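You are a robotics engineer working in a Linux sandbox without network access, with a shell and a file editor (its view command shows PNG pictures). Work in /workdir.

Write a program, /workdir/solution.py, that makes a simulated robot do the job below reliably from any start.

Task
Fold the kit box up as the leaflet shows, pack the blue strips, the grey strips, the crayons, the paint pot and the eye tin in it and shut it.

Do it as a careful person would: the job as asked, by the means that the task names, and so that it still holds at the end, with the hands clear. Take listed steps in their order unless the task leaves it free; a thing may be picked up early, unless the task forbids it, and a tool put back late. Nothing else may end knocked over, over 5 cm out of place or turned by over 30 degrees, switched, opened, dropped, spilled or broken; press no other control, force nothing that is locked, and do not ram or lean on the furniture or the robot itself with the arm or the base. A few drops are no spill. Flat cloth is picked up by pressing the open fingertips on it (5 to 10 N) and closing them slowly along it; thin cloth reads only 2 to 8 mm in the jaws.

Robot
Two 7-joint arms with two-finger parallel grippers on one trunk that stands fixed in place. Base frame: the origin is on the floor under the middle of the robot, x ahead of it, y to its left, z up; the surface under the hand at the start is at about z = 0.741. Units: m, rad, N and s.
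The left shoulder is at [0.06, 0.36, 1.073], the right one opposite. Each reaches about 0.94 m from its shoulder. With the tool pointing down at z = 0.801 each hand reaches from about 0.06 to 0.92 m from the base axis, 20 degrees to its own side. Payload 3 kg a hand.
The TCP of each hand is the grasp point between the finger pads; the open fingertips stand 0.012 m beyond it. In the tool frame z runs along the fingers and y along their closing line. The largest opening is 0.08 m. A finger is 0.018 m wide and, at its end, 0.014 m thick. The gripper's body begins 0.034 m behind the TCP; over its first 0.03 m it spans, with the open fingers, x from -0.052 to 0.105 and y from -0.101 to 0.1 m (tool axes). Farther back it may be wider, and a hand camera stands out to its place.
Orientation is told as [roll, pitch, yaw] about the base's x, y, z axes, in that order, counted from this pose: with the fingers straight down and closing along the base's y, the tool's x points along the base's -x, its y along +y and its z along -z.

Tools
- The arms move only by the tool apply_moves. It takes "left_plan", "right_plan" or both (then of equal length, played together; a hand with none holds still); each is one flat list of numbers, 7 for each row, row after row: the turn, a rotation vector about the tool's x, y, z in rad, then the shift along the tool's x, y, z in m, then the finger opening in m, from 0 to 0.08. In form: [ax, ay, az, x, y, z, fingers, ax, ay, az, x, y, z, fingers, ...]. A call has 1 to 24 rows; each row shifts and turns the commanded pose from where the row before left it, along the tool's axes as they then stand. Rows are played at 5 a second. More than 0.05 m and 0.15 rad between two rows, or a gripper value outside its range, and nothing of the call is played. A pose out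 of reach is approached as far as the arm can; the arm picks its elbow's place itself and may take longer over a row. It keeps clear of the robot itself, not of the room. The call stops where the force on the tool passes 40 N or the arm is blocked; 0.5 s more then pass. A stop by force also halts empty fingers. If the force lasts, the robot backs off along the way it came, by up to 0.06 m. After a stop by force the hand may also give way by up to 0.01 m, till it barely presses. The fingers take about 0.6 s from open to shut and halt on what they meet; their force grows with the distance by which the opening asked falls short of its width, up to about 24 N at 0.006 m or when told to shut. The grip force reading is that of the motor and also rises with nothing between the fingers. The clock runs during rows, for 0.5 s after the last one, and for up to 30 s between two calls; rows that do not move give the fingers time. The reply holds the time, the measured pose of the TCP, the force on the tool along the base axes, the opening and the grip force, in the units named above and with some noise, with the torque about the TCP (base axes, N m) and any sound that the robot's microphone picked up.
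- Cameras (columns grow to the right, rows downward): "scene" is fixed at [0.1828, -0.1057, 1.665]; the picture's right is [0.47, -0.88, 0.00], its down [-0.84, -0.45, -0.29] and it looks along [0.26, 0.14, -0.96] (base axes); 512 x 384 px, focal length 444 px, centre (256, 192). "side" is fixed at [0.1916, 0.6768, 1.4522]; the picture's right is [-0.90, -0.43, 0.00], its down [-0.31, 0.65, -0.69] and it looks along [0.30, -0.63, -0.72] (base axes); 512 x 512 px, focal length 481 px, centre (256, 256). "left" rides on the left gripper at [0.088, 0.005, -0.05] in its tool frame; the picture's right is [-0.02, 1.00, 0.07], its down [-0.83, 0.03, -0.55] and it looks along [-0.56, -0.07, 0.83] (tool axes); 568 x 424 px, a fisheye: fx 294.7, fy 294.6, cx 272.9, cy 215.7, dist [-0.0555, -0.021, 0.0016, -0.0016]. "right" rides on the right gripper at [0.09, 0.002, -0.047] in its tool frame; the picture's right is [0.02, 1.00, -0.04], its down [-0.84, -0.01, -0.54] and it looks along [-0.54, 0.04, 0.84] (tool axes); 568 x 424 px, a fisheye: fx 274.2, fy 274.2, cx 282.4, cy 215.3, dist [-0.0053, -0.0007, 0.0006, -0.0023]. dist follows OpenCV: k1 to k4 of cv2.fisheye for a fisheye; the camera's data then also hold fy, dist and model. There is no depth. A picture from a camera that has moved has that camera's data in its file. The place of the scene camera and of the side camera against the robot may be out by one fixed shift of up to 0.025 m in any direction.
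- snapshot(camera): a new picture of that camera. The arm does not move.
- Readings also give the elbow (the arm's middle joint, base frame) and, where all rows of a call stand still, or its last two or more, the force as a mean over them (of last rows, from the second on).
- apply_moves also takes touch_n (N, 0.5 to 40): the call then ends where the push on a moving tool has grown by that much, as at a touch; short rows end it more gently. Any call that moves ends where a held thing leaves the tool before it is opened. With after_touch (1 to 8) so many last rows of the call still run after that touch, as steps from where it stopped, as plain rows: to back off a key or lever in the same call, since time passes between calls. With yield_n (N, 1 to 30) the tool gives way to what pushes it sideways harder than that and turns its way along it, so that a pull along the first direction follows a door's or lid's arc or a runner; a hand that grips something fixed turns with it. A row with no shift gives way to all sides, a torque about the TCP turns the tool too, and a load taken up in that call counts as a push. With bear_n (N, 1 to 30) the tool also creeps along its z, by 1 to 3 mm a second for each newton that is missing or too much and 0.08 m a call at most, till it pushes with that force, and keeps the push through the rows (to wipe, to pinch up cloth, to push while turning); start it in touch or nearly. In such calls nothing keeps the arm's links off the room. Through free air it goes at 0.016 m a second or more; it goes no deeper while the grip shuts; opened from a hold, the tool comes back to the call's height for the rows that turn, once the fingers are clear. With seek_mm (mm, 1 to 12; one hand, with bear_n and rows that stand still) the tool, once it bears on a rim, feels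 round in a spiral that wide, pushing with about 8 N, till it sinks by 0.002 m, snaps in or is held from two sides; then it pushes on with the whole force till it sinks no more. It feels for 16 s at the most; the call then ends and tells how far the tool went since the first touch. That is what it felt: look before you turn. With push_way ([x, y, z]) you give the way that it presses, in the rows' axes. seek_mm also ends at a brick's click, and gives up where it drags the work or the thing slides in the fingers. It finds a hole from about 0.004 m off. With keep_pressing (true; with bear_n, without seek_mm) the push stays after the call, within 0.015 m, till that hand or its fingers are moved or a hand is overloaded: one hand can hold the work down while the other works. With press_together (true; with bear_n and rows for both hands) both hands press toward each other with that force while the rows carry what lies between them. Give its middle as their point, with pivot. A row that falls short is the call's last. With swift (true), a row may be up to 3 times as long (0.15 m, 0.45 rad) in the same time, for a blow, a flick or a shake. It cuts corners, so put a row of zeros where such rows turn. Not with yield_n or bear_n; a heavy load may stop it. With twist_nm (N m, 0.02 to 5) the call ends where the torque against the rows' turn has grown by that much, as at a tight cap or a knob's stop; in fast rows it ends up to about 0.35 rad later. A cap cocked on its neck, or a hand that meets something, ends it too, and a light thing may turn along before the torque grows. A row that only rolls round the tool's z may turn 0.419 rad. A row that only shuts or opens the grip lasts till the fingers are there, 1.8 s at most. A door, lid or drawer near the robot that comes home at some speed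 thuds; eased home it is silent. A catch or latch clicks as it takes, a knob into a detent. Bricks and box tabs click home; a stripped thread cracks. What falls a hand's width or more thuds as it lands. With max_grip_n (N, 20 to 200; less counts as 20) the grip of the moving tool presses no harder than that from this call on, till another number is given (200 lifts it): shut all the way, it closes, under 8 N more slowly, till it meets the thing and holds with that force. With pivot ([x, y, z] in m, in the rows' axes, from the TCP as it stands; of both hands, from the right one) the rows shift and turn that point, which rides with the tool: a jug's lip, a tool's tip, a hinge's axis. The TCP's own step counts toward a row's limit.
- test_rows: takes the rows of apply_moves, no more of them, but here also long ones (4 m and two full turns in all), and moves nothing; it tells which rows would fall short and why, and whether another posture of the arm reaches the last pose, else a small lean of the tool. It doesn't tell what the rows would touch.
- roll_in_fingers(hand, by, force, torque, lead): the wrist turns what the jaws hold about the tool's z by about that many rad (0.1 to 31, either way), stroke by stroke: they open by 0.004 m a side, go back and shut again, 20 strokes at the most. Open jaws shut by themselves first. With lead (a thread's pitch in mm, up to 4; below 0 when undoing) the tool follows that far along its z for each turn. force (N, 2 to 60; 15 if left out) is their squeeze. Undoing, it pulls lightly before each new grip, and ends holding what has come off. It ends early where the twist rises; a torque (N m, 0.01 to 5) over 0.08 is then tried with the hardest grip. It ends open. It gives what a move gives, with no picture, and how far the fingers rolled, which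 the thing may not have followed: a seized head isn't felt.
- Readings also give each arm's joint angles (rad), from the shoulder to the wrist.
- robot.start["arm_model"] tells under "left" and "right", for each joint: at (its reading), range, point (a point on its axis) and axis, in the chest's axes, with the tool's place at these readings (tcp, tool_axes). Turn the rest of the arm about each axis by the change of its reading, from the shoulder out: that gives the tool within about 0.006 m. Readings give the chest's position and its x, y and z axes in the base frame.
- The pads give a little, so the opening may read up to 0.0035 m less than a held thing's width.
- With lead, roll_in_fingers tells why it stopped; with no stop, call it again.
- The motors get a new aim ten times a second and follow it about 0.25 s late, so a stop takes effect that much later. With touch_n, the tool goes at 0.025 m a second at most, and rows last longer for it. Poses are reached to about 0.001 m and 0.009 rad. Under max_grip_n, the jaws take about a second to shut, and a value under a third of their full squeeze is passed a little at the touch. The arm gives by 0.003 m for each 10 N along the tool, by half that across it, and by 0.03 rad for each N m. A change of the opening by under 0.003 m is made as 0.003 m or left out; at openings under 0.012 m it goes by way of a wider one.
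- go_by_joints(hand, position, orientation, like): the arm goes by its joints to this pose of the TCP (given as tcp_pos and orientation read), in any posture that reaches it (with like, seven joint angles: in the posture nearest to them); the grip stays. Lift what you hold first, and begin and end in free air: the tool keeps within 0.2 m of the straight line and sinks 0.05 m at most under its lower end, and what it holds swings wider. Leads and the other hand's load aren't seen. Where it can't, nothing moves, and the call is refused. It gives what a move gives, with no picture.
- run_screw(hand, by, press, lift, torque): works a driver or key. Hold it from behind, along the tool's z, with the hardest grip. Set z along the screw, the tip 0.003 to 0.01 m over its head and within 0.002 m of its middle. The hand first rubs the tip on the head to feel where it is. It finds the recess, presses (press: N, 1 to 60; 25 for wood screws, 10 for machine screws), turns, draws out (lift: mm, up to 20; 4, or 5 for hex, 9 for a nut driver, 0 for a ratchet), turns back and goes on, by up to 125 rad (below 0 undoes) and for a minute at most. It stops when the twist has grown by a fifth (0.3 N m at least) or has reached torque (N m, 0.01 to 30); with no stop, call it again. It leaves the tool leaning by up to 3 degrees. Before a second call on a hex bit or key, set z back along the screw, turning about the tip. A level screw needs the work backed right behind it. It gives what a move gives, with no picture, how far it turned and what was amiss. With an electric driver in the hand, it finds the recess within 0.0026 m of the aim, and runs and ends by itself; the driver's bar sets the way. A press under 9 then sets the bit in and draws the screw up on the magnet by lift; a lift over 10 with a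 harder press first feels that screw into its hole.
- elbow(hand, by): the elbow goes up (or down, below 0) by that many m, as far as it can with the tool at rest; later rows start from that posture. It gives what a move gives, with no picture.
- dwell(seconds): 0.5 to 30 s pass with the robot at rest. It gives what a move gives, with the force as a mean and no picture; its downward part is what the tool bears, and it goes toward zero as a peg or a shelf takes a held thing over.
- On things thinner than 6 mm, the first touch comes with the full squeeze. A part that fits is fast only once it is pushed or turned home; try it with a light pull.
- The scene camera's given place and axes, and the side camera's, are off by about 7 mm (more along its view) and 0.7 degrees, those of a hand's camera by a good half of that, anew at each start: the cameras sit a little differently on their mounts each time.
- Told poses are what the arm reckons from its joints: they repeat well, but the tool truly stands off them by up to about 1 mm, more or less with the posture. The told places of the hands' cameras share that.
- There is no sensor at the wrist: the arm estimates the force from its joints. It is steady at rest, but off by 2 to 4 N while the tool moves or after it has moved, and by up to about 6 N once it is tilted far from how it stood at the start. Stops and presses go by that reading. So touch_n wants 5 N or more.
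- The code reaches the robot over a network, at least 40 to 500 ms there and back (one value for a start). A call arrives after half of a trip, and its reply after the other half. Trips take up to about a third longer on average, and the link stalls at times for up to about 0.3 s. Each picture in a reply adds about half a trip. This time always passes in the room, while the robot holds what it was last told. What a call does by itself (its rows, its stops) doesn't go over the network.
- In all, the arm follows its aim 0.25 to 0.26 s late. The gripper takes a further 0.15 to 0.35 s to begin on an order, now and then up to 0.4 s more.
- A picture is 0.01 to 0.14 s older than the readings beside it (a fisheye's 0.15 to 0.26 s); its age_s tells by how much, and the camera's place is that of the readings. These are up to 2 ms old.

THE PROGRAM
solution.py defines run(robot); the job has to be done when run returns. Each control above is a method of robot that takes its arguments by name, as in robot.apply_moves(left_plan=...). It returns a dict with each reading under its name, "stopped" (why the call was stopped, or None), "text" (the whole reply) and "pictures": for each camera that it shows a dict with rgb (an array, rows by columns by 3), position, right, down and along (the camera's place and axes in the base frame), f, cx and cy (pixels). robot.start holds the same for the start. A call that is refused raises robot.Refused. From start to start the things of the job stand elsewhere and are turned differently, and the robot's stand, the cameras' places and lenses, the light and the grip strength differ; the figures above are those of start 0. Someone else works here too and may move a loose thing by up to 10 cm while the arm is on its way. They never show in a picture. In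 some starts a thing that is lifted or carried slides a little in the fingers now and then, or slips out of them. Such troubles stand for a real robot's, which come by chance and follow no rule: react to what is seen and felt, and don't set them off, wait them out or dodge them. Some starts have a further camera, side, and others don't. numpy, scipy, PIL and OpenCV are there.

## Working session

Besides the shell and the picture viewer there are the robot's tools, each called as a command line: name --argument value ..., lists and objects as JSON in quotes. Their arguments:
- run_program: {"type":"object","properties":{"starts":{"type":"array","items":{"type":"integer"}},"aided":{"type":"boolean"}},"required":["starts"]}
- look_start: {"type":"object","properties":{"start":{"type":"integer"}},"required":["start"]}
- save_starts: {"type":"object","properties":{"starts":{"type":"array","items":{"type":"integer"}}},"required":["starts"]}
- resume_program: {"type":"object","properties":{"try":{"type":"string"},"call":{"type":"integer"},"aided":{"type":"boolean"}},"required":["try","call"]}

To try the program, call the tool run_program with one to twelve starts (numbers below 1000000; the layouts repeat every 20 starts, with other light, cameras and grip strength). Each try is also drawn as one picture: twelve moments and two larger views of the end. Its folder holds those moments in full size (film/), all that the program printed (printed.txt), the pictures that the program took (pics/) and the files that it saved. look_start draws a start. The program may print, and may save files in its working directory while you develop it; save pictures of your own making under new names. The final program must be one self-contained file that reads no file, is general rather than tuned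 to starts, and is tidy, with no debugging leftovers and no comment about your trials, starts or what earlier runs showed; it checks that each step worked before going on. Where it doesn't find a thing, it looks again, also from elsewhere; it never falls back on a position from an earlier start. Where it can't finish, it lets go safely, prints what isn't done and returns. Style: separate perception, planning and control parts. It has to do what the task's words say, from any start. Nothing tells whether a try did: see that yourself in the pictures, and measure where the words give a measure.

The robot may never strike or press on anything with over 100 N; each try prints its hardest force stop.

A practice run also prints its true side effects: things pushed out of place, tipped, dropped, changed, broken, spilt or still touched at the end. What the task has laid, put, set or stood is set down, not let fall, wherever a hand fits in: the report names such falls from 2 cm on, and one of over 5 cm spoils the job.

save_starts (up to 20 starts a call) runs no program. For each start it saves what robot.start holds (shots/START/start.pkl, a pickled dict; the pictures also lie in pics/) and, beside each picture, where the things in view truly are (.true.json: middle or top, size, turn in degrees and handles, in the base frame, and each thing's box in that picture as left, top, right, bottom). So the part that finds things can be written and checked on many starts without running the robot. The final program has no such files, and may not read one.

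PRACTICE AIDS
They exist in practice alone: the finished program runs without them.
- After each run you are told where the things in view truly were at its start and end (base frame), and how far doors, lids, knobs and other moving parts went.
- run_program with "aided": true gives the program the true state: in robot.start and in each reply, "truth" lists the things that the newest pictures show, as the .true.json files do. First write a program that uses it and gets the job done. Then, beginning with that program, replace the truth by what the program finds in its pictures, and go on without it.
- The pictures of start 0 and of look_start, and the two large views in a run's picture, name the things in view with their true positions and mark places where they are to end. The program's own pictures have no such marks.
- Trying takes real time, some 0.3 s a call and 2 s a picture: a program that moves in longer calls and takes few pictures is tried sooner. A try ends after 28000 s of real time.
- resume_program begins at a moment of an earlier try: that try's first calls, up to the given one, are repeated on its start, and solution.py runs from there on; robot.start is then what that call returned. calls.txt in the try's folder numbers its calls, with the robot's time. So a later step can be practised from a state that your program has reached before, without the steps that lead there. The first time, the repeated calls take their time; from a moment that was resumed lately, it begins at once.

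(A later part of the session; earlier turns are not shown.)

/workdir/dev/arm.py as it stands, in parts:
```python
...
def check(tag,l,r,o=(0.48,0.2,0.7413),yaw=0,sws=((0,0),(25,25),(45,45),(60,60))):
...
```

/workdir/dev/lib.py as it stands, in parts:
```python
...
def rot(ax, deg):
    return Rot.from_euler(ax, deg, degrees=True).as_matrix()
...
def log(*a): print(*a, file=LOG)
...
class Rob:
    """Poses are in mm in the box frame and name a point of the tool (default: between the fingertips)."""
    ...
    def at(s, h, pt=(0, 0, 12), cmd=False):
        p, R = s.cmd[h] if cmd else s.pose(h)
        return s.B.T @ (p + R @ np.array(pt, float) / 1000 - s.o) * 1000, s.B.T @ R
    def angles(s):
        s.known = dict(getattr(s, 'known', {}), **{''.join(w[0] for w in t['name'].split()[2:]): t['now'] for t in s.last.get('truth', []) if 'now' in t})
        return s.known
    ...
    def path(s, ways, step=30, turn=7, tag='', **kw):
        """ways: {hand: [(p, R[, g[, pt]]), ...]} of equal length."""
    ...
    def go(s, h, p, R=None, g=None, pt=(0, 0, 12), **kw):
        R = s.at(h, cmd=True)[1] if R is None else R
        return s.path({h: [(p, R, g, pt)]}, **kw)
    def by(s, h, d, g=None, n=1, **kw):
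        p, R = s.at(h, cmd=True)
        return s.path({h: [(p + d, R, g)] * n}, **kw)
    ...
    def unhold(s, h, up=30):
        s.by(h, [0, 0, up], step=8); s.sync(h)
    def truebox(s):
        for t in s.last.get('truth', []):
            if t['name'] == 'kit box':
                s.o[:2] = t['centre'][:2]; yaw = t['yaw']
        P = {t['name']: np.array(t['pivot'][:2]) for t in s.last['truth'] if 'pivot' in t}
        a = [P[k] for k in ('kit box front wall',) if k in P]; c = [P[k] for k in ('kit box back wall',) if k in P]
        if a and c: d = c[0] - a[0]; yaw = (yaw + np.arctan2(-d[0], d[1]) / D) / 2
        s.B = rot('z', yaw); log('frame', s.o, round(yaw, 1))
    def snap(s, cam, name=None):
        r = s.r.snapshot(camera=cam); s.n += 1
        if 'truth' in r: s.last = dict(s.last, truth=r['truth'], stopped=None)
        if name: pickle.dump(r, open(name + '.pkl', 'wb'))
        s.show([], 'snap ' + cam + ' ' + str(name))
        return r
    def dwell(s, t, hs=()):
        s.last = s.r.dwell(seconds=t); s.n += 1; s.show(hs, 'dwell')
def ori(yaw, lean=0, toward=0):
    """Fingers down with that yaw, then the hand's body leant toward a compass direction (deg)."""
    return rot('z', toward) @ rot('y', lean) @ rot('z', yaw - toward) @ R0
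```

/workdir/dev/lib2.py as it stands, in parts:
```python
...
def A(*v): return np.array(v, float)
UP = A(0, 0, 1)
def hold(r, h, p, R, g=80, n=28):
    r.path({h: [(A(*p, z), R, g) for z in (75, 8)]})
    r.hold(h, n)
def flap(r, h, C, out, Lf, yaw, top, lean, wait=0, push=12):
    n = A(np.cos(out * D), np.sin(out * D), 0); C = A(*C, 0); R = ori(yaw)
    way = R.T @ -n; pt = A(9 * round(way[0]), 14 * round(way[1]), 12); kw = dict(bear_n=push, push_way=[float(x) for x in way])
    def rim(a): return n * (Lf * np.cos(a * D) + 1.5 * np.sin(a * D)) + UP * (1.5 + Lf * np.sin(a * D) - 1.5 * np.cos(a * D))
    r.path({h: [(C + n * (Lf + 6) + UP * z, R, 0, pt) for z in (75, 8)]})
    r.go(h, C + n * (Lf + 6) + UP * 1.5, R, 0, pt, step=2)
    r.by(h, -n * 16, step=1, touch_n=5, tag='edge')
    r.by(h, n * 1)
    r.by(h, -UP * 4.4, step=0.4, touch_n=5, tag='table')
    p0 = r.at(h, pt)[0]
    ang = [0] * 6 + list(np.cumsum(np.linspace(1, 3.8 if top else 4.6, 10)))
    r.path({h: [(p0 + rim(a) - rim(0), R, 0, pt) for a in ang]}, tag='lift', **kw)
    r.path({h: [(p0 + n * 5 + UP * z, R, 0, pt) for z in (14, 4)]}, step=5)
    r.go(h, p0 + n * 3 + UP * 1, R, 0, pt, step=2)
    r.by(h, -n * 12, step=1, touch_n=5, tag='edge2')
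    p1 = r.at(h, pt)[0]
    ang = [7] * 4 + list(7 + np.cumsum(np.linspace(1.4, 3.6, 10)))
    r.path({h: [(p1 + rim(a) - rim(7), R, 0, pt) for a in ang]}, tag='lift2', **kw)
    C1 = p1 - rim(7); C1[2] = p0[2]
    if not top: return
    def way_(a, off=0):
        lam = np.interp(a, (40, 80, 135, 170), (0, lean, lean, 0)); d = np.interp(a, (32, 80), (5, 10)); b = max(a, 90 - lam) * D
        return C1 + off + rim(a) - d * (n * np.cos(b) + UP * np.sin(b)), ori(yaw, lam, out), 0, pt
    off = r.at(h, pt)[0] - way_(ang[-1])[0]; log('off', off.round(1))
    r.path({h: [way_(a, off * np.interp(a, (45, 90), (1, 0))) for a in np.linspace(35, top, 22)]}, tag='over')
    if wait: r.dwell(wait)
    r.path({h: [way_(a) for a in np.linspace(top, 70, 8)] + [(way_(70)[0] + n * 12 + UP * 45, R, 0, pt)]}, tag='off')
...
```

resume_program --try "030_start0" --call 92 --aided true

```text
start 0: the program ran to its end; ended at 273 s after 14 calls; force stops 0; side effects: kit box is still touched; kit box lid is still touched; picture: runs/032_start0/film.png
truly, at the start (base frame, m): kit box middle [0.48, 0.16, 0.742], turned 0.0 degrees; blue strips middle [0.534, -0.163, 0.757], turned 83.0 degrees; kit box inside top [0.48, 0.162, 0.744], turned 0.0 degrees; grey strips middle [0.601, -0.14, 0.757], turned 68.0 degrees; crayons middle [0.418, -0.084, 0.757], turned 76.0 degrees; paint pot middle [0.501, -0.069, 0.766], turned 143.0 degrees; eye tin middle [0.451, -0.168, 0.759], turned 137.0 degrees; packing board middle [0.502, -0.129, 0.745], turned -106.0 degrees; kit box front wall middle [0.48, 0.06, 0.742], turned to -0.0 degrees (shut 90.0, open 0.0); kit box wall top middle [0.479, 0.033, 0.742], turned to -0.0 degrees (shut 90.0, open 0.0); kit box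 right side middle [0.585, 0.16, 0.742], turned to 0.0 degrees (shut 90.0, open 0.0); kit box right front ear middle [0.585, 0.057, 0.742], turned to -0.0 degrees (shut 90.0, open 0.0); kit box inner wall middle [0.479, 0.007, 0.742], turned to 0.0 degrees (shut 90.0, open 0.0); kit box left side middle [0.375, 0.161, 0.742], turned to 0.0 degrees (shut 90.0, open 0.0); kit box back wall middle [0.481, 0.261, 0.742], turned to -0.0 degrees (shut 90.0, open 0.0); kit box left front ear middle [0.375, 0.058, 0.742], turned to -0.0 degrees (shut 90.0, open 0.0)
truly, at the end (base frame, m): kit box middle [0.461, 0.206, 0.742], turned 1.0 degrees; blue strips middle [0.534, -0.163, 0.757], turned 83.0 degrees; kit box inside top [0.461, 0.208, 0.744], turned 1.0 degrees; grey strips middle [0.601, -0.14, 0.757], turned 68.0 degrees; crayons middle [0.418, -0.084, 0.757], turned 76.0 degrees; paint pot middle [0.501, -0.069, 0.766], turned 143.0 degrees; eye tin middle [0.451, -0.168, 0.759], turned 137.0 degrees; kit box back wall middle [0.459, 0.307, 0.742], turned to -0.0 degrees (shut 90.0, open 0.0); kit box right front ear middle [0.518, 0.132, 0.77], turned to 87.1 degrees (shut 90.0, open 0.0); kit box left back ear middle [0.401, 0.278, 0.769], turned to 91.6 degrees (shut 90.0, open 0.0); kit box inner wall middle [0.462, 0.12, 0.796], turned to 70.9 degrees (shut 90.0, open 0.0); kit box right back ear middle [0.519, 0.278, 0.77], turned to 95.0 degrees (shut 90.0, open 0.0); kit box wall top middle [0.462, 0.1, 0.783], turned to 31.3 degrees (shut 90.0, open 0.0); kit box lid middle [0.458, 0.402, 0.742], turned to 0.0 degrees (shut 90.0, open 0.0); kit box front wall middle [0.462, 0.115, 0.761], turned to 51.5 degrees (shut 90.0, open 0.0); kit box right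 side middle [0.546, 0.207, 0.766], turned to 81.1 degrees (shut 90.0, open 0.0)
truly, parts that move: kit box front wall turns from 90 (shut) to 0 (open) degrees: -0 at the start, -0 to 90.6 on the way, 51.5 at the end; kit box wall top turns from 90 (shut) to 0 (open) degrees: -0 at the start, -0 to 58 on the way, 31.3 at the end; kit box right side turns from 90 (shut) to 0 (open) degrees: 0 at the start, 0 to 87.9 on the way, 81.1 at the end; kit box right front ear turns from 90 (shut) to 0 (open) degrees: -0 at the start, -0 to 90 on the way, 87.1 at the end; kit box inner wall turns from 90 (shut) to 0 (open) degrees: 0 at the start, 0 to 121.9 on the way, 70.9 at the end; kit box left side turns from 90 (shut) to 0 (open) degrees: 0 at the start, 0 to 0 on the way, 0 at the end; kit box back wall turns from 90 (shut) to 0 (open) degrees: -0 at the start, -0 to -0 on the way, -0 at the end; kit box left front ear turns from 90 (shut) to 0 (open) degrees: -0 at the start, -0 to -0 on the way, -0 at the end
```

```bash
cd /workdir; ./lastlog
```

```text
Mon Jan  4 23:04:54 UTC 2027
/workdir/runs/032_start0
#93 roll | r [ 52.1 -67.7  29. ] F[-0.9  1.8  1.7] g20.7 | fw=89 iw=107 lbe=92 rbe=95 rfe=90 rs=87 wt=48 | box[0. 1. 1.] y1 t0 | STOP row 1 (right hand): the held thing left the tool; the commanded pose is now the measured one
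#94 roll | r [ 52.4 -70.6  18.2] F[-2.2  1.8  4.7] g20.7 | iw=116 wt=50
#95 roll | r [ 52.7 -71.4  15. ] F[-1.8  1.3  4.4] g20.7 | iw=118
#96 roll | r [ 52.3 -72.2  13.9] F[-2.3  1.7  3.8] g16.4 | fw=90 iw=121 wt=52
#97 roll | r [ 52.  -73.2  13.5] F[-2.6  3.4  1.4] g13.3 ERR[ 0.  -0.2 -1.5] 0.2 | wt=54 | box[0. 0. 1.] y1 t0
#98 roll | r [ 52.  -73.   12.8] F[-2.4  2.4  4.2] g12.9 | 
#99 roll | r [ 52.2 -72.9  12.4] F[-3.4  1.1  7.5] g12.9 | wt=56
#100 roll | r [ 52.4 -73.   12.3] F[-4.7 -0.4 10.4] g12.9 ERR[ 0.4 -0.   3.3] 0.4 | 
#101 roll | r [ 52.4 -72.7  12.2] F[-4.6  0.3 10.1] g10.1 ERR[0.4 0.3 3.2] 0.6 | wt=58
 2.3
right_joint angles: [0.147, 1.169, 0.855, 1.438, -0.703, 1.087, -2.039]
right_elbow: [0.3602, -0.2531, 1.1462]
right joints allow a turn about the tool's z of: [4.712, -1.745]
chest position: [-0.0006, -0.0003, 1.073]
chest axes: [[1.0, 0.0, 0.0007], [0.0, 1.0, 0.0002], [-0.0007, -0.0002, 1.0]]
#102  | r [ 52.8 -74.   12.7] F[-1.7 -0.3  3.8] g40.2 | iw=110 wt=50
#103  | r [ 51.4 -73.2  79.3] F[ 0.1 -2.4 -0.4] g40.2 | fw=52 iw=71 rfe=87 rs=81 wt=31
#104 dwell | r [ 51.4 -73.   79.2] F[ 0.1 -2.5 -0.4] g40.2 | 
#105 snap right None | 
#106 snap side None | 
```

```bash
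cd /workdir; cat > dev/e6.py <<'E'
def run(robot):
    r = Rob(robot, (0.461, 0.206, 0.7413), 0.9, 99)
    L, Rr = H
    R = ori(180, 15, 0)
    for f in (12, 16, 20, 24, 28, 30):
        r.by(Rr, [0, 0, 0], g=12, n=10, bear_n=f, push_way=[float(x) for x in -r.cmd[Rr][1][2]])
    log(r.last['text'][-900:])
    r.go(Rr, (52, -73, 20), R, 40)
    r.go(Rr, (52, -73, 80), R, 40)
    r.dwell(2, [Rr])
    r.snap('right'); r.snap('side')
E
./mk e6
```

```text
(no output)
```

resume_program --try "032_start0" --call 99 --aided true

```text
start 0: the program ran to its end; ended at 286 s after 11 calls; force stops 0; side effects: kit box is still touched; kit box lid is still touched; picture: runs/033_start0/film.png
truly, at the start (base frame, m): kit box middle [0.48, 0.16, 0.742], turned 0.0 degrees; blue strips middle [0.534, -0.163, 0.757], turned 83.0 degrees; kit box inside top [0.48, 0.162, 0.744], turned 0.0 degrees; grey strips middle [0.601, -0.14, 0.757], turned 68.0 degrees; crayons middle [0.418, -0.084, 0.757], turned 76.0 degrees; paint pot middle [0.501, -0.069, 0.766], turned 143.0 degrees; eye tin middle [0.451, -0.168, 0.759], turned 137.0 degrees; packing board middle [0.502, -0.129, 0.745], turned -106.0 degrees; kit box front wall middle [0.48, 0.06, 0.742], turned to -0.0 degrees (shut 90.0, open 0.0); kit box wall top middle [0.479, 0.033, 0.742], turned to -0.0 degrees (shut 90.0, open 0.0); kit box right side middle [0.585, 0.16, 0.742], turned to 0.0 degrees (shut 90.0, open 0.0); kit box right front ear middle [0.585, 0.057, 0.742], turned to -0.0 degrees (shut 90.0, open 0.0); kit box inner wall middle [0.479, 0.007, 0.742], turned to 0.0 degrees (shut 90.0, open 0.0); kit box left side middle [0.375, 0.161, 0.742], turned to 0.0 degrees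 (shut 90.0, open 0.0); kit box back wall middle [0.481, 0.261, 0.742], turned to -0.0 degrees (shut 90.0, open 0.0); kit box left front ear middle [0.375, 0.058, 0.742], turned to -0.0 degrees (shut 90.0, open 0.0)
truly, at the end (base frame, m): kit box middle [0.461, 0.206, 0.742], turned 1.0 degrees; blue strips middle [0.534, -0.163, 0.757], turned 83.0 degrees; kit box inside top [0.461, 0.208, 0.744], turned 1.0 degrees; grey strips middle [0.601, -0.14, 0.757], turned 68.0 degrees; crayons middle [0.418, -0.084, 0.757], turned 76.0 degrees; paint pot middle [0.501, -0.069, 0.766], turned 143.0 degrees; eye tin middle [0.451, -0.168, 0.759], turned 137.0 degrees; kit box back wall middle [0.46, 0.306, 0.742], turned to -0.0 degrees (shut 90.0, open 0.0); kit box right front ear middle [0.518, 0.132, 0.77], turned to 87.7 degrees (shut 90.0, open 0.0); kit box inner wall middle [0.462, 0.122, 0.793], turned to 70.7 degrees (shut 90.0, open 0.0); kit box left back ear middle [0.401, 0.278, 0.769], turned to 91.6 degrees (shut 90.0, open 0.0); kit box wall top middle [0.462, 0.1, 0.783], turned to 39.3 degrees (shut 90.0, open 0.0); kit box right back ear middle [0.519, 0.278, 0.77], turned to 95.0 degrees (shut 90.0, open 0.0); kit box front wall middle [0.462, 0.115, 0.761], turned to 51.5 degrees (shut 90.0, open 0.0); kit box lid middle [0.459, 0.401, 0.742], turned to 0.0 degrees (shut 90.0, open 0.0); kit box right side middle [0.546, 0.207, 0.766], turned to 81.1 degrees (shut 90.0, open 0.0)
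truly, parts that move: kit box front wall turns from 90 (shut) to 0 (open) degrees: -0 at the start, -0 to 90.6 on the way, 51.5 at the end; kit box wall top turns from 90 (shut) to 0 (open) degrees: -0 at the start, -0 to 68.9 on the way, 39.3 at the end; kit box right side turns from 90 (shut) to 0 (open) degrees: 0 at the start, 0 to 88.3 on the way, 81.1 at the end; kit box right front ear turns from 90 (shut) to 0 (open) degrees: -0 at the start, -0 to 90.1 on the way, 87.7 at the end; kit box inner wall turns from 90 (shut) to 0 (open) degrees: 0 at the start, 0 to 121.9 on the way, 70.7 at the end; kit box left side turns from 90 (shut) to 0 (open) degrees: 0 at the start, 0 to 0 on the way, 0 at the end; kit box back wall turns from 90 (shut) to 0 (open) degrees: -0 at the start, -0 to -0 on the way, -0 at the end; kit box left front ear turns from 90 (shut) to 0 (open) degrees: -0 at the start, -0 to -0 on the way, -0 at the end
```

```bash
cd /workdir; ./lastlog
```

```text
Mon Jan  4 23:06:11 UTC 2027
/workdir/runs/033_start0
#100  | r [ 52.6 -72.8  12.1] F[-5.8 -1.4 12.9] g12.5 | fw=90 iw=119 lbe=92 rbe=95 rfe=90 rs=88 wt=58 | box[0. 0. 1.] y1 t0
#101  | r [ 52.8 -72.5  11.4] F[-4.5 -0.5 15.8] g12.5 | iw=115 wt=62
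#102  | r [ 53.2 -71.9  10.4] F[-7.  -1.6 20.1] g12.5 | iw=108 wt=69
#103  | r [ 53.5 -71.9  10.2] F[-7.3 -2.3 24. ] g12.5 | 
#104  | r [ 53.8 -71.7  10. ] F[-8.9 -3.8 28.2] g12.5 | 
#105  | r [ 54.1 -71.7  10.1] F[-10.5  -5.2  31. ] g12.5 | 
280.6
left_tcp_pos: [0.4506, 0.3165, 0.7558]
left_orientation: [0.0, -0.005, 0.016]
left_force: [0.8, 4.5, 29.1]
left_mean force: [0.25, 4.41, 26.95]
left_still pressing with: 28
left_ft_torque: [-0.12, 0.16, 0.21]
left_grip_width: 0.08
left_finger_force: 0.1
left_joint angles: [-1.056, 0.691, 0.904, 2.553, -1.384, 0.534, 1.086]
left_elbow: [0.2349, 0.538, 1.2841]
right_tcp_pos: [0.519, 0.1351, 0.7631]
right_orientation: [-0.012, -0.23, -3.128]
right_force: [-10.4, -5.4, 31.0]
right_mean force: [-10.14, -5.17, 30.36]
right_ft_torque: [0.69, -1.11, 0.06]
right_grip_width: 0.0125
right_finger_force: 0.0
right_joint angles: [0.15, 1.164, 0.845, 1.45, -0.719, 1.058, -2.032]
right_elbow: [0.3592, -0.252, 1.148]
right joints allow a turn about the tool's z of: [4.712, -1.745]
chest position: [-0.0011, -0.0006, 1.073]
chest axes: [[1.0, 0.0, 0.0012], [0.0, 1.0, 0.0005], [-0.0012, -0.0005, 1.0]]
#106  | r [ 52.  -74.6  11.9] F[-0.8 -0.1 11. ] g40.6 ERR[-0.  -1.6 -8.1] 1.3 | fw=89 iw=93
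#107  | r [ 51.7 -75.2  66.1] F[-3.7 -2.6  0.1] g40.2 ERR[ -0.3  -2.2 -13.9] 2.0 | fw=52 iw=71 rfe=88 rs=81 wt=39
#108 dwell | r [ 52.2 -74.8  66.4] F[-3.7 -2.3  0.6] g40.2 ERR[  0.2  -1.8 -13.6] 2.0 | 
#109 snap right None | 
#110 snap side None | 
```

```bash
cd /workdir; cat > dev/e6.py <<'E'
def run(robot):
    r = Rob(robot, (0.461, 0.206, 0.7413), 0.9, 99)
    L, Rr = H
    R = ori(180, 15, 0)
    r.go(Rr, (40, -73, 15), R, 14)
    r.go(Rr, (40, -73, 13), R, 9)
    for f, g in ((16, 9), (20, 9), (24, 9), (28, 9), (30, 6)):
        r.by(Rr, [0, 0, 0], g=g, n=10, bear_n=f, push_way=[float(x) for x in -r.cmd[Rr][1][2]])
    log(r.last['text'][-300:])
    r.go(Rr, (40, -73, 30), R, 40)
    r.go(Rr, (40, -73, 90), R, 40)
    r.dwell(2, [Rr])
    r.snap('right'); r.snap('side')
E
./mk e6
```

```text
(no output)
```

resume_program --try "032_start0" --call 99 --aided true

```text
start 0: the program ran to its end; ended at 287 s after 12 calls; force stops 0; side effects: kit box is still touched; kit box lid is still touched; picture: runs/034_start0/film.png
truly, at the start (base frame, m): kit box middle [0.48, 0.16, 0.742], turned 0.0 degrees; blue strips middle [0.534, -0.163, 0.757], turned 83.0 degrees; kit box inside top [0.48, 0.162, 0.744], turned 0.0 degrees; grey strips middle [0.601, -0.14, 0.757], turned 68.0 degrees; crayons middle [0.418, -0.084, 0.757], turned 76.0 degrees; paint pot middle [0.501, -0.069, 0.766], turned 143.0 degrees; eye tin middle [0.451, -0.168, 0.759], turned 137.0 degrees; packing board middle [0.502, -0.129, 0.745], turned -106.0 degrees; kit box front wall middle [0.48, 0.06, 0.742], turned to -0.0 degrees (shut 90.0, open 0.0); kit box wall top middle [0.479, 0.033, 0.742], turned to -0.0 degrees (shut 90.0, open 0.0);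 kit box right side middle [0.585, 0.16, 0.742], turned to 0.0 degrees (shut 90.0, open 0.0); kit box right front ear middle [0.585, 0.057, 0.742], turned to -0.0 degrees (shut 90.0, open 0.0); kit box inner wall middle [0.479, 0.007, 0.742], turned to 0.0 degrees (shut 90.0, open 0.0); kit box left side middle [0.375, 0.161, 0.742], turned to 0.0 degrees (shut 90.0, open 0.0); kit box back wall middle [0.481, 0.261, 0.742], turned to -0.0 degrees (shut 90.0, open 0.0); kit box left front ear middle [0.375, 0.058, 0.742], turned to -0.0 degrees (shut 90.0, open 0.0)
truly, at the end (base frame, m): kit box middle [0.46, 0.206, 0.742], turned 0.0 degrees; blue strips middle [0.534, -0.163, 0.757], turned 83.0 degrees; kit box inside top [0.46, 0.207, 0.744], turned 0.0 degrees; grey strips middle [0.601, -0.14, 0.757], turned 68.0 degrees; crayons middle [0.418, -0.084, 0.757], turned 76.0 degrees; paint pot middle [0.501, -0.069, 0.766], turned 143.0 degrees; eye tin middle [0.451, -0.168, 0.759], turned 137.0 degrees; kit box back wall middle [0.459, 0.306, 0.742], turned to -0.0 degrees (shut 90.0, open 0.0); kit box left back ear middle [0.401, 0.278, 0.769], turned to 91.6 degrees (shut 90.0, open 0.0); kit box inner wall middle [0.461, 0.122, 0.793], turned to 71.2 degrees (shut 90.0, open 0.0); kit box right front ear middle [0.517, 0.131, 0.77], turned to 87.1 degrees (shut 90.0, open 0.0); kit box right back ear middle [0.519, 0.277, 0.77], turned to 95.0 degrees (shut 90.0, open 0.0); kit box wall top middle [0.461, 0.1, 0.783], turned to 40.2 degrees (shut 90.0, open 0.0); kit box lid middle [0.459, 0.401, 0.742], turned to 0.0 degrees (shut 90.0, open 0.0); kit box front wall middle [0.461, 0.114, 0.761], turned to 51.5 degrees (shut 90.0, open 0.0); kit box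 right side middle [0.545, 0.206, 0.766], turned to 81.1 degrees (shut 90.0, open 0.0)
truly, parts that move: kit box front wall turns from 90 (shut) to 0 (open) degrees: -0 at the start, -0 to 90.6 on the way, 51.5 at the end; kit box wall top turns from 90 (shut) to 0 (open) degrees: -0 at the start, -0 to 71.5 on the way, 40.2 at the end; kit box right side turns from 90 (shut) to 0 (open) degrees: 0 at the start, 0 to 88.4 on the way, 81.1 at the end; kit box right front ear turns from 90 (shut) to 0 (open) degrees: -0 at the start, -0 to 90 on the way, 87.1 at the end; kit box inner wall turns from 90 (shut) to 0 (open) degrees: 0 at the start, 0 to 121.3 on the way, 71.2 at the end; kit box left side turns from 90 (shut) to 0 (open) degrees: 0 at the start, 0 to 0 on the way, 0 at the end; kit box back wall turns from 90 (shut) to 0 (open) degrees: -0 at the start, -0 to -0 on the way, -0 at the end; kit box left front ear turns from 90 (shut) to 0 (open) degrees: -0 at the start, -0 to -0 on the way, -0 at the end
```

```bash
cd /workdir; ./lastlog
```

```text
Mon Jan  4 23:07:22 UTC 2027
/workdir/runs/034_start0
#100  | r [ 41.1 -73.6  12.5] F[-0.3  1.3  1.6] g13.3 ERR[ 1.1 -0.6 -2.5] 0.2 | fw=91 iw=121 lbe=92 rbe=95 rfe=90 rs=88 wt=55 | box[-1.  0.  1.] y0 t0
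#101  | r [ 40.  -73.4  12.6] F[0.2 1.9 1.5] g9.7 | wt=58
#102  | r [ 40.3 -73.2  11.8] F[-4.3 -3.8 16.4] g9.7 | iw=119 wt=60
#103  | r [ 40.6 -73.1  11.3] F[-6.4 -6.  20.8] g10.1 | iw=114 wt=64
#104  | r [ 41.  -73.1  10.7] F[-5.9 -6.  24.6] g10.5 | iw=109 wt=69
#105  | r [ 41.1 -72.9  10.6] F[-7.6 -7.8 29.2] g10.5 | 
#106  | r [ 41.2 -73.5  10.4] F[-7.6 -9.9 29.7] g9.4 | wt=72
: 14.1
right_joint angles: [0.148, 1.147, 0.846, 1.487, -0.716, 1.063, -2.016]
right_elbow: [0.358, -0.2529, 1.1531]
right joints allow a turn about the tool's z of: [4.712, -1.745]
chest position: [-0.0012, -0.0004, 1.0731]
chest axes: [[1.0, 0.0, 0.001], [0.0, 1.0, 0.0006], [-0.001, -0.0006, 1.0]]
#107  | r [ 38.4 -72.7  17.3] F[-1.7 -1.7  1.6] g40.6 ERR[ -1.6   0.3 -12.7] 1.1 | fw=88 iw=99 wt=56
#108  | r [ 40.6 -73.2  90.4] F[-0.5 -1.4  0.4] g40.6 | fw=52 iw=71 rfe=87 rs=81 wt=40
#109 dwell | r [ 40.2 -73.7  89.3] F[-0.7 -1.6 -0.2] g40.6 | 
#110 snap right None | 
#111 snap side None | 
```

```bash
cd /workdir; ls runs/034_start0/pics; python3 - <<'E'
import cv2,glob
a=cv2.imread('start0/pics/000_left.png'); print(a.shape)
b=cv2.imread('runs/030_start0/pics/104_right.png'); c=cv2.imread(sorted(glob.glob('runs/034_start0/pics/*right.png'))[-1]); d=cv2.imread('runs/030_start0/pics/126_right.png')
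import numpy as np
cv2.imwrite('/tmp/a.png',np.vstack([np.hstack([cv2.imread('shots/0/pics/000_left.png'),b]),np.hstack([c,d])]))
E
```

```text
146_right.json
146_right.png
147_side.json
147_side.png
(424, 568, 3)
```

View /tmp/a.png

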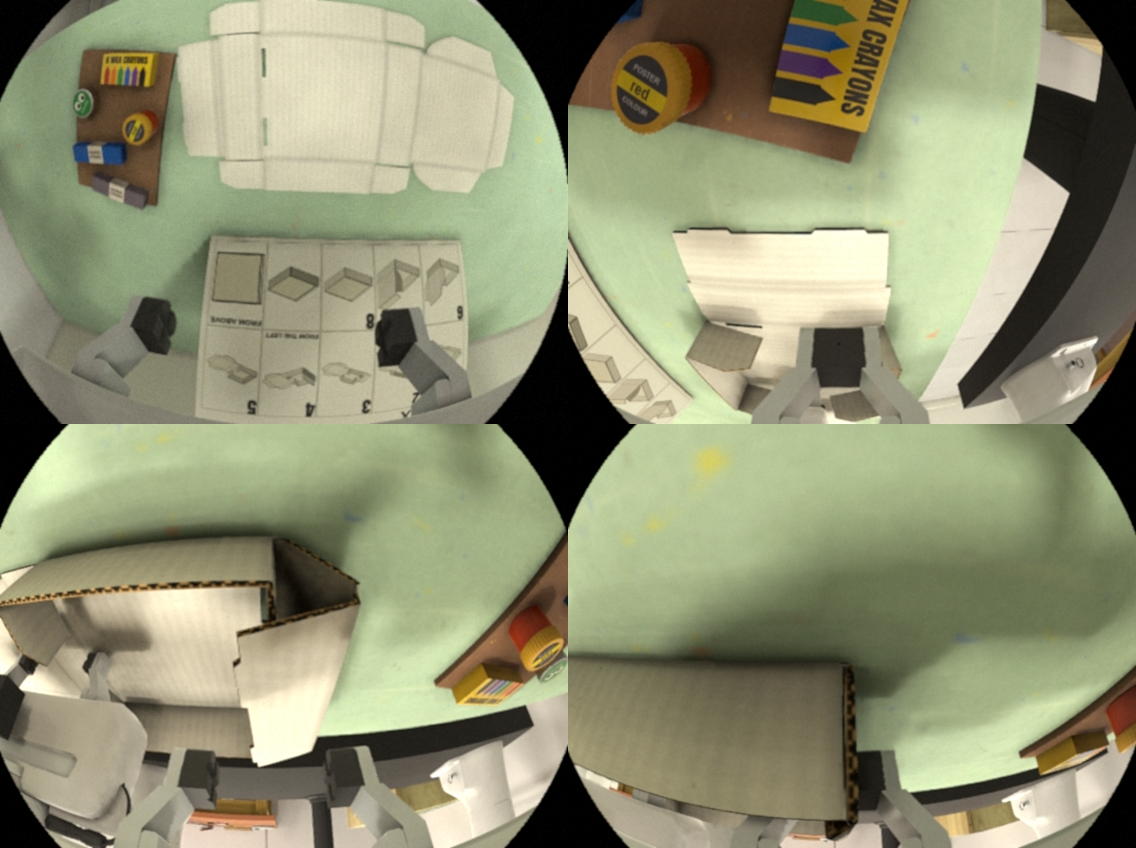

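```bash
cd /workdir; cat >> dev/lib2.py <<'E'
def tab(r):
    a = r.angles(); f, w, i = np.cumsum([a['fw'], a['wt'], a['iw']]) * D
    log('   tab', a['fw'], a['wt'], a['iw'], 'Y %.1f z %.1f' % (-76.5 - 47 * np.cos(f) - 7 * np.cos(w) - 48 * np.cos(i), 1.5 + 47 * np.sin(f) + 7 * np.sin(w) + 48 * np.sin(i)), r.last['right_finger_force'])
E
cat > dev/e6.py <<'E'
def run(robot):
    r = Rob(robot, (0.461, 0.206, 0.7413), 0.9, 105)
    L, Rr = H
    R = ori(180, 15, 0)
    p, Q = r.at(Rr)
    r.path({Rr: [(p, Q, 6)] * 10 + [(p, Q, 12)] * 14}, bear_n=30, push_way=[float(x) for x in -r.cmd[Rr][1][2]], keep_pressing=True); tab(r)
    r.dwell(10, [Rr]); tab(r)
    r.by(Rr, [0, 0, 0], g=12, n=10, bear_n=30, push_way=[float(x) for x in -r.cmd[Rr][1][2]]); tab(r)
    p, Q = r.at(Rr)
    r.path({Rr: [(p - UP * k, Q, 12) for k in range(1, 20)]}); tab(r)
    log(r.last['text'][-300:])
    r.go(Rr, (40, -73, 30), R, 12); tab(r)
    r.go(Rr, (40, -73, 30), R, 40); tab(r)
    r.go(Rr, (40, -73, 90), R, 40); tab(r)
    r.dwell(2, [Rr])
    r.snap('right'); r.snap('side')
E
./mk e6
```

```text
(no output)
```

resume_program --try "034_start0" --call 105 --aided true

```text
start 0: the program ran to its end; ended at 304 s after 10 calls; force stops 1, the hardest at 41 N; side effects: kit box is still touched; kit box lid is still touched; picture: runs/035_start0/film.png
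truly, at the start (base frame, m): kit box middle [0.48, 0.16, 0.742], turned 0.0 degrees; blue strips middle [0.534, -0.163, 0.757], turned 83.0 degrees; kit box inside top [0.48, 0.162, 0.744], turned 0.0 degrees; grey strips middle [0.601, -0.14, 0.757], turned 68.0 degrees; crayons middle [0.418, -0.084, 0.757], turned 76.0 degrees; paint pot middle [0.501, -0.069, 0.766], turned 143.0 degrees; eye tin middle [0.451, -0.168, 0.759], turned 137.0 degrees; packing board middle [0.502, -0.129, 0.745], turned -106.0 degrees; kit box front wall middle [0.48, 0.06, 0.742], turned to -0.0 degrees (shut 90.0, open 0.0); kit box wall top middle [0.479, 0.033, 0.742], turned to -0.0 degrees (shut 90.0, open 0.0); kit box right side middle [0.585, 0.16, 0.742], turned to 0.0 degrees (shut 90.0, open 0.0); kit box right front ear middle [0.585, 0.057, 0.742], turned to -0.0 degrees (shut 90.0, open 0.0); kit box inner wall middle [0.479, 0.007, 0.742], turned to 0.0 degrees (shut 90.0, open 0.0); kit box left side middle [0.375, 0.161, 0.742], turned to 0.0 degrees (shut 90.0, open 0.0); kit box back wall middle [0.481, 0.261, 0.742], turned to -0.0 degrees (shut 90.0, open 0.0); kit box left front ear middle [0.375, 0.058, 0.742], turned to -0.0 degrees (shut 90.0, open 0.0)
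truly, at the end (base frame, m): kit box middle [0.461, 0.207, 0.742], turned 1.0 degrees; blue strips middle [0.534, -0.163, 0.757], turned 83.0 degrees; kit box inside top [0.461, 0.208, 0.744], turned 1.0 degrees; grey strips middle [0.601, -0.14, 0.757], turned 68.0 degrees; crayons middle [0.418, -0.084, 0.757], turned 76.0 degrees; paint pot middle [0.501, -0.069, 0.766], turned 143.0 degrees; eye tin middle [0.451, -0.168, 0.759], turned 137.0 degrees; kit box back wall middle [0.46, 0.307, 0.742], turned to -0.0 degrees (shut 90.0, open 0.0); kit box left back ear middle [0.405, 0.278, 0.766], turned to 91.5 degrees (shut 90.0, open 0.0); kit box wall top middle [0.462, 0.133, 0.789], turned to 87.9 degrees (shut 90.0, open 0.0); kit box right back ear middle [0.516, 0.278, 0.766], turned to 95.0 degrees (shut 90.0, open 0.0); kit box right front ear middle [0.514, 0.134, 0.766], turned to 89.6 degrees (shut 90.0, open 0.0); kit box lid middle [0.459, 0.402, 0.742], turned to 0.0 degrees (shut 90.0, open 0.0); kit box inner wall middle [0.462, 0.137, 0.766], turned to 91.3 degrees (shut 90.0, open 0.0); kit box front wall middle [0.462, 0.13, 0.766], turned to 89.4 degrees (shut 90.0, open 0.0); kit box right side middle [0.543, 0.207, 0.766], turned to 89.2 degrees (shut 90.0, open 0.0)
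truly, parts that move: kit box front wall turns from 90 (shut) to 0 (open) degrees: -0 at the start, -0 to 90.6 on the way, 89.4 at the end; kit box wall top turns from 90 (shut) to 0 (open) degrees: -0 at the start, -0 to 89.7 on the way, 87.9 at the end; kit box right side turns from 90 (shut) to 0 (open) degrees: 0 at the start, 0 to 89.2 on the way, 89.2 at the end; kit box right front ear turns from 90 (shut) to 0 (open) degrees: -0 at the start, -0 to 90 on the way, 89.6 at the end; kit box inner wall turns from 90 (shut) to 0 (open) degrees: 0 at the start, 0 to 121.3 on the way, 91.3 at the end; kit box left side turns from 90 (shut) to 0 (open) degrees: 0 at the start, 0 to 0 on the way, 0 at the end; kit box back wall turns from 90 (shut) to 0 (open) degrees: -0 at the start, -0 to -0 on the way, -0 at the end; kit box left front ear turns from 90 (shut) to 0 (open) degrees: -0 at the start, -0 to -0 on the way, -0 at the end
```

```bash
cd /workdir; ./lastlog
```

```text
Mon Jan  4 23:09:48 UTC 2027
/workdir/runs/035_start0
#106  | r [ 41.4 -71.6   8.1] F[-7.6 -4.9 30.6] g12.5 | fw=90 iw=91 lbe=92 rbe=95 rfe=90 rs=89 wt=90 | box[-1.  0.  1.] y0 t0 | SND heard: click, click
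   tab 90.5 89.6 91.0 Y -70.0 z 0.5 0.9
#107 dwell | r [ 41.6 -71.6   8.1] F[-6.9 -4.4 30.1] g12.5 | 
   tab 90.5 89.6 90.9 Y -69.9 z 0.5 0.6
#108  | r [ 41.6 -71.5   8.1] F[-6.8 -4.3 30.1] g12.5 | 
   tab 90.5 89.7 90.9 Y -70.0 z 0.5 0.0
#109  | r [ 42.9 -70.9   8. ] F[-3.9 -0.3  6.4] g12.1 | wt=88 | box[0. 1. 1.] y1 t0 | STOP row 5 (right hand): the force on the tool passed its limit at 41 N (the readings are from after the stop); the commanded pose is now the measured one
   tab 89.4 88.0 91.1 Y -68.7 z 0.8 0.1
-0.0001, -0.0002, 1.073]
chest axes: [[1.0, 0.0, 0.0002], [0.0, 1.0, 0.0001], [-0.0002, -0.0001, 1.0]]
stops so far: 1, the hardest at 41 N
stopped in row 5 (right hand): the force on the tool passed its limit at 41 N (the readings are from after the stop); the commanded pose is now the measured one
#110  | r [ 39.7 -73.2  28.8] F[-3.2 -0.6  0.9] g12.1 | 
   tab 89.4 87.9 91.3 Y -68.8 z 0.8 0.0
#111  | r [ 40.6 -73.1  30.1] F[-3.1 -0.8  0.8] g40.2 | 
   tab 89.4 87.9 91.3 Y -68.8 z 0.8 0.1
#112  | r [ 40.4 -73.2  90.8] F[-1.2 -1.2  1.8] g40.2 | 
   tab 89.4 87.9 91.3 Y -68.8 z 0.8 0.1
#113 dwell | r [ 40.3 -73.   90.5] F[-1.1 -1.1  2. ] g40.2 | 
#114 snap right None | 
#115 snap side None | 
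```

```bash
cd /workdir
cat dev/arm.py; cat dev/jl.py
```

```text
import numpy as np, pickle
from scipy.spatial.transform import Rotation as Rot
M=pickle.load(open('/workdir/shots/0/start.pkl','rb'))['arm_model']; CH=np.array([0,0,1.0731])
D=np.pi/180; R0=np.diag([-1.,1,-1])
def rot(ax,d): return Rot.from_euler(ax,d,degrees=True).as_matrix()
def ori(yaw,lean=0,toward=0): return rot('z',toward)@rot('y',lean)@rot('z',yaw-toward)@R0
def rod(a,t):
    K=np.array([[0,-a[2],a[1]],[a[2],0,-a[0]],[-a[1],a[0],0]]); return np.eye(3)+np.sin(t)*K+(1-np.cos(t))*K@K
def fk(h,q):
    m=M[h]; R=np.eye(3); t=np.zeros(3); P=[];X=[]
    for i in range(7):
        p=np.array(m['point'][i]); a=np.array(m['axis'][i]); a=a/np.linalg.norm(a)
        P.append(R@p+t+CH); X.append(R@a); Q=rod(a,q[i]-m['at'][i]); t=t+R@(p-Q@p); R=R@Q
    return np.array(P),np.array(X),R@np.array(m['tcp'])+t+CH,R@np.array(m['tool_axes']).T
def swivel(h,q):
    P=fk(h,q)[0]; w=P[4]-P[0]; w/=np.linalg.norm(w); u=np.array([0,0,1.])-w*w[2]; u/=np.linalg.norm(u); e=P[3]-P[0]
    return np.arctan2(e@np.cross(u,w)*(1 if h=='left' else -1),e@u)/D
def ik(h,p,R,q,sw=None):
    q=np.array(q,float)
    for _ in range(200):
        P,X,t,Q=fk(h,q); e=np.r_[p-t,Rot.from_matrix(R@Q.T).as_rotvec()*.3]; J=np.c_[np.cross(X,t-P),X*.3].T
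        if sw is not None:
            s=swivel(h,q); J=np.r_[J,[[(swivel(h,q+np.eye(7)[i]*1e-4)-s)*D*1e4*.1 if i<4 else 0 for i in range(7)]]]; e=np.r_[e,(sw-s)*D*.1]
        if np.linalg.norm(e)<1e-4: return q
        d=J.T@np.linalg.solve(J@J.T+1e-5*np.eye(len(e)),e); q+=d*min(1,.25/np.abs(d).max())
    return q*np.nan
def limit(h,q):
    r=np.array(M[h]['range']); m=np.minimum(q-r[:,0],r[:,1]-q); return m.min(),int(m.argmin())+1
def spheres(h,q):
    P,X,t,R=fk(h,q); s=X[5]*(-1 if h=='left' else 1); d=X[4]*(-1 if h=='left' else 1); z=R[:,2]; W=P[4]
    caps=[(P[0],P[2],.06),(P[3]-.06*X[3],P[3]+.06*X[3],.06),(W-.33*d,W-.21*d,.058),(W-.2*d+.06*s,W+.085*s,.035),(W,W+.075*s,.052),(W,t-.207*z,.05),(t-.135*z,t-.25*z,.047)]
    return np.array([[*(a+(b-a)*k),r,i] for i,(a,b,r) in enumerate(caps) for k in np.linspace(0,1,8)])
def gap(ql,qr):
    a,b=spheres('left',ql),spheres('right',qr); d=np.linalg.norm(a[:,None,:3]-b[None,:,:3],axis=2)-a[:,None,3]-b[None,:,3]
    i,j=np.unravel_index(d.argmin(),d.shape); return d.min()*1000,int(a[i,4]),int(b[j,4])
def boxes(g):
    B=[(-21,21,-101,101,-55,-34),(-31,31,-101,101,-100,-55),(-52,-30,-15,15,-85,-45),(80,112,-16,18,-85,-49),(30,85,-5,7,-100,-65),(-44,44,-44,44,-150,-100)]
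    for s in (1,-1):
        for w,z0,z1 in ((14,-6,12),(20,-15,-6),(26,-34,-15)): B.append((-9.5,9.5,*sorted((s*g/2,s*(g/2+w))),z0,z1))
    return np.array(B,float).reshape(-1,3,2)
def hand_sdf(P,p,R,g):
    L=(P-p)@R*1000; B=boxes(g); q=np.abs(L[:,None]-B.mean(2))-(B[:,:,1]-B[:,:,0])/2
    return np.linalg.norm(np.maximum(q,0),axis=2)+np.minimum(q.max(2),0)
def hand_pts(p,R,g):
    o=[]
    for b in boxes(g):
        G=np.stack(np.meshgrid(*[np.linspace(lo,hi,int((hi-lo)/8)+2) for lo,hi in b]),-1).reshape(-1,3)
        o.append(G[((G==b[:,0])|(G==b[:,1])).sum(1)>=2])
    return p+np.concatenate(o)@R.T/1000
def hands(a,b): return min(hand_sdf(hand_pts(*a),*b).min(),hand_sdf(hand_pts(*b),*a).min())
Q0={'left':[-.3,.5,.9,2.3,-.6,.8,0],'right':[.2,.8,.9,1.9,-.7,.9,0]}
def check(tag,l,r,o=(0.48,0.2,0.7413),yaw=0,sws=((0,0),(25,25),(45,45),(60,60))):
    B=rot('z',yaw); W={}
    for h,(p,R,g) in (('left',l),('right',r)): W[h]=(np.array(o)+B@np.array(p)/1000-B@R[:,2]*.012,B@R,g)
    out=[f'{tag}: hands {hands(W["left"],W["right"]):.0f}']
    for sw in sws:
        q={h:ik(h,*W[h][:2],Q0[h],s) for h,s in zip(W,sw)}
        if np.isnan(q['left']).any() or np.isnan(q['right']).any(): out.append(f'{sw} unreach'); continue
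        out.append(f"{sw} gap %.0f(%d%d)"%gap(q['left'],q['right'])+''.join(' %s%.2f@%d'%(h[0],*limit(h,q[h])) for h in q if limit(h,q[h])[0]<.25))
    print(' | '.join(out))
def selfgap(h,q):
    a=spheres(h,q); a=a[a[:,4]>=3]; P,X,_,_=fk(h,q)
    b=np.array([P[0]+X[1]*k for k in np.linspace(-.065,.065,5)]+[P[0]-[0,0,k] for k in np.linspace(0,.3,7)]+[P[0]+(P[2]-P[0])*k for k in (.2,.4)])
    return (np.linalg.norm(a[:,None,:3]-b,axis=2)-a[:,None,3]-.06).min()*1000
import sys,glob
from arm import *
d=sorted(glob.glob('/workdir/runs/'+sys.argv[1]+'*'))[-1]
for i,l in enumerate(open(d+'/joints.txt')):
    t,a,b,s=eval(l); a,b=np.array(a),np.array(b); g=gap(a,b); la,lb=limit('left',a),limit('right',b)
    if g[0]<25 or la[0]<.12 or lb[0]<.12 or t in sys.argv[2:]: print(i,t,'gap %.0f(%d%d)'%g,'sw %.0f %.0f'%(swivel('left',a),swivel('right',b)),'lim %.2f@%d %.2f@%d'%(*la,*lb))
```

```bash
cd /workdir/dev; cat > /tmp/c1.py <<'E'
import sys; sys.path.insert(0,'/workdir/dev')
from arm import *
sws=((20,20),(45,30),(60,45))
for o in ((0.46,0.10,0.7413),(0.46,0.17,0.7413),(0.42,0.14,0.7413)):
    print(o)
    Lh=((45,250,7),ori(-90,22,90),0)
    check('nearwing start',Lh,((-135,186,0),ori(90),0),o,sws=sws)
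    check('nearwing mid',Lh,((-95,186,25),ori(90,22,180),0),o,sws=sws)
    check('nearwing end',Lh,((-62,186,10),ori(90),0),o,sws=sws)
    Rh=((-20,150,7),ori(90,20,-90),0)
    check('farwing start',((135,235,0),ori(-90),0),Rh,o,sws=sws)
    check('farwing mid',((95,235,25),ori(-90,22,0),0),Rh,o,sws=sws)
    check('farwing end',((62,235,10),ori(-90),0),Rh,o,sws=sws)
    check('tuck start',((10,320,0),ori(-90),0),Rh,o,sws=sws)
    check('tuck mid',((10,280,25),ori(-90,22,90),0),Rh,o,sws=sws)
    check('tuck end',((10,246,6),ori(-90),0),Rh,o,sws=sws)
E
python3 /tmp/c1.py
```

```text
(0.46, 0.1, 0.7413)
nearwing start: hands 29 | (20, 20) gap 36(45) | (45, 30) gap 35(45) | (60, 45) gap 46(45)
nearwing mid: hands 39 | (20, 20) gap 68(46) | (45, 30) gap 56(46) | (60, 45) gap 64(46)
nearwing end: hands 6 | (20, 20) gap -26(45) | (45, 30) gap 17(45) | (60, 45) gap 32(45)
farwing start: hands 45 | (20, 20) gap 47(46) | (45, 30) gap 71(46) | (60, 45) gap 76(46)
farwing mid: hands 34 | (20, 20) gap 61(45) | (45, 30) gap 81(45) | (60, 45) gap 91(45)
farwing end: hands 25 | (20, 20) gap 63(46) | (45, 30) gap 65(66) | (60, 45) gap 65(66)
tuck start: hands 89 | (20, 20) gap 128(66) | (45, 30) gap 128(66) | (60, 45) gap 128(66)
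tuck mid: hands 76 | (20, 20) gap 98(45) | (45, 30) gap 144(66) | (60, 45) gap 144(66)
tuck end: hands 15 | (20, 20) gap 56(66) | (45, 30) gap 56(66) | (60, 45) gap 56(66)
(0.46, 0.17, 0.7413)
nearwing start: hands 29 | (20, 20) gap 39(45) | (45, 30) gap 23(45) | (60, 45) gap 31(45)
nearwing mid: hands 39 | (20, 20) gap 70(46) | (45, 30) gap 49(46) | (60, 45) gap 54(46)
nearwing end: hands 6 | (20, 20) gap -24(45) | (45, 30) gap -3(45) | (60, 45) gap 12(45)
farwing start: hands 45 | (20, 20) gap 34(46) | (45, 30) gap 57(46) | (60, 45) gap 62(46)
farwing mid: hands 34 | (20, 20) gap 56(45) | (45, 30) gap 73(45) | (60, 45) gap 81(45)
farwing end: hands 25 | (20, 20) gap 46(46) | (45, 30) gap 65(66) | (60, 45) gap 65(66)
tuck start: hands 89 | (20, 20) gap 124(46) | (45, 30) gap 128(66) | (60, 45) gap 128(66)
tuck mid: hands 76 | (20, 20) gap 95(45) | (45, 30) gap 142(46) | (60, 45) gap 144(66)
tuck end: hands 15 | (20, 20) gap 56(66) | (45, 30) gap 56(66) | (60, 45) gap 56(66)
(0.42, 0.14, 0.7413)
nearwing start: hands 29 | (20, 20) gap 40(45) | (45, 30) gap 29(45) | (60, 45) gap 39(45)
nearwing mid: hands 39 | (20, 20) gap 71(46) | (45, 30) gap 52(46) | (60, 45) gap 59(46)
nearwing end: hands 6 | (20, 20) gap -22(45) | (45, 30) gap 9(45) | (60, 45) gap 22(45)
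farwing start: hands 45 | (20, 20) gap 47(46) | (45, 30) gap 70(46) | (60, 45) gap 74(46)
farwing mid: hands 34 | (20, 20) gap 59(45) | (45, 30) gap 80(45) | (60, 45) gap 89(45)
farwing end: hands 25 | (20, 20) gap 63(46) | (45, 30) gap 65(66) | (60, 45) gap 65(66)
tuck start: hands 89 | (20, 20) gap 128(66) | (45, 30) gap 128(66) | (60, 45) gap 128(66)
tuck mid: hands 76 | (20, 20) gap 95(45) | (45, 30) gap 144(66) | (60, 45) gap 144(66)
tuck end: hands 15 | (20, 20) gap 56(66) | (45, 30) gap 56(66) | (60, 45) gap 56(66)
```

```bash
cd /workdir; python3 - <<'E'
s=open('dev/lib2.py').read()
s=s.replace("def flap(r, h, C, out, Lf, yaw, top, lean, wait=0, push=12):","def flap(r, h, C, out, Lf, yaw, top, lean, wait=0, push=12, aside=0):")
s=s.replace("ori(yaw, lam, out), 0, pt","rot('x', np.interp(a, (50, 110), (0, aside))) @ ori(yaw, lam, out), 0, pt")
s=s.replace("""def hold(r, h, p, R, g=80, n=28):
    r.path({h: [(A(*p, z), R, g) for z in (75, 8)]})""","""def hold(r, h, p, R, g=80, n=28):
    r.path({h: [(A(*p, z + 9 * abs(R[2, 0])), R, g) for z in (75, 8)]})""")
open('dev/lib2.py','w').write(s)
E
cat > dev/e6.py <<'E'
def run(robot):
    r = Rob(robot, (0.461, 0.206, 0.7413), 0.9, 110)
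    L, Rr = H
    r.unhold(L); r.by(L, [0, 0, 60])
    r.by(Rr, [0, 0, 0], g=5)
    r.by(Rr, [0, -75, 0.5], step=8, tag='slide')
    r.by(Rr, [0, 0, 0], g=30); r.by(Rr, [0, 0, 60])
    r.snap('side'); r.truebox()
    r.path({L: [((45, 258, 90), ori(-90, 22, 90), 0)], Rr: [((-20, 0, 90), ori(90), 0)]})
    hold(r, L, (45, 256), ori(-90, 22, 90), g=0, n=30)
    flap(r, Rr, (-76.5, 186), 180, 39, 90, 160, 22, wait=3, aside=12)
    r.unhold(L)
    r.path({L: [((130, 240, 90), ori(-90), 0)], Rr: [((-60, 150, 90), ori(90, 20, -90), 0)]})
    r.truebox()
    hold(r, Rr, (-20, 150), ori(90, 20, -90), g=0, n=30)
    flap(r, L, (76.5, 233), 0, 39, -90, 160, 22, wait=3)
    r.truebox()
    flap(r, L, (0, 267), 90, 38.5, -90, 174, 22, wait=20)
    r.snap('side'); r.snap('left')
E
./mk e6
```

```text
(no output)
```

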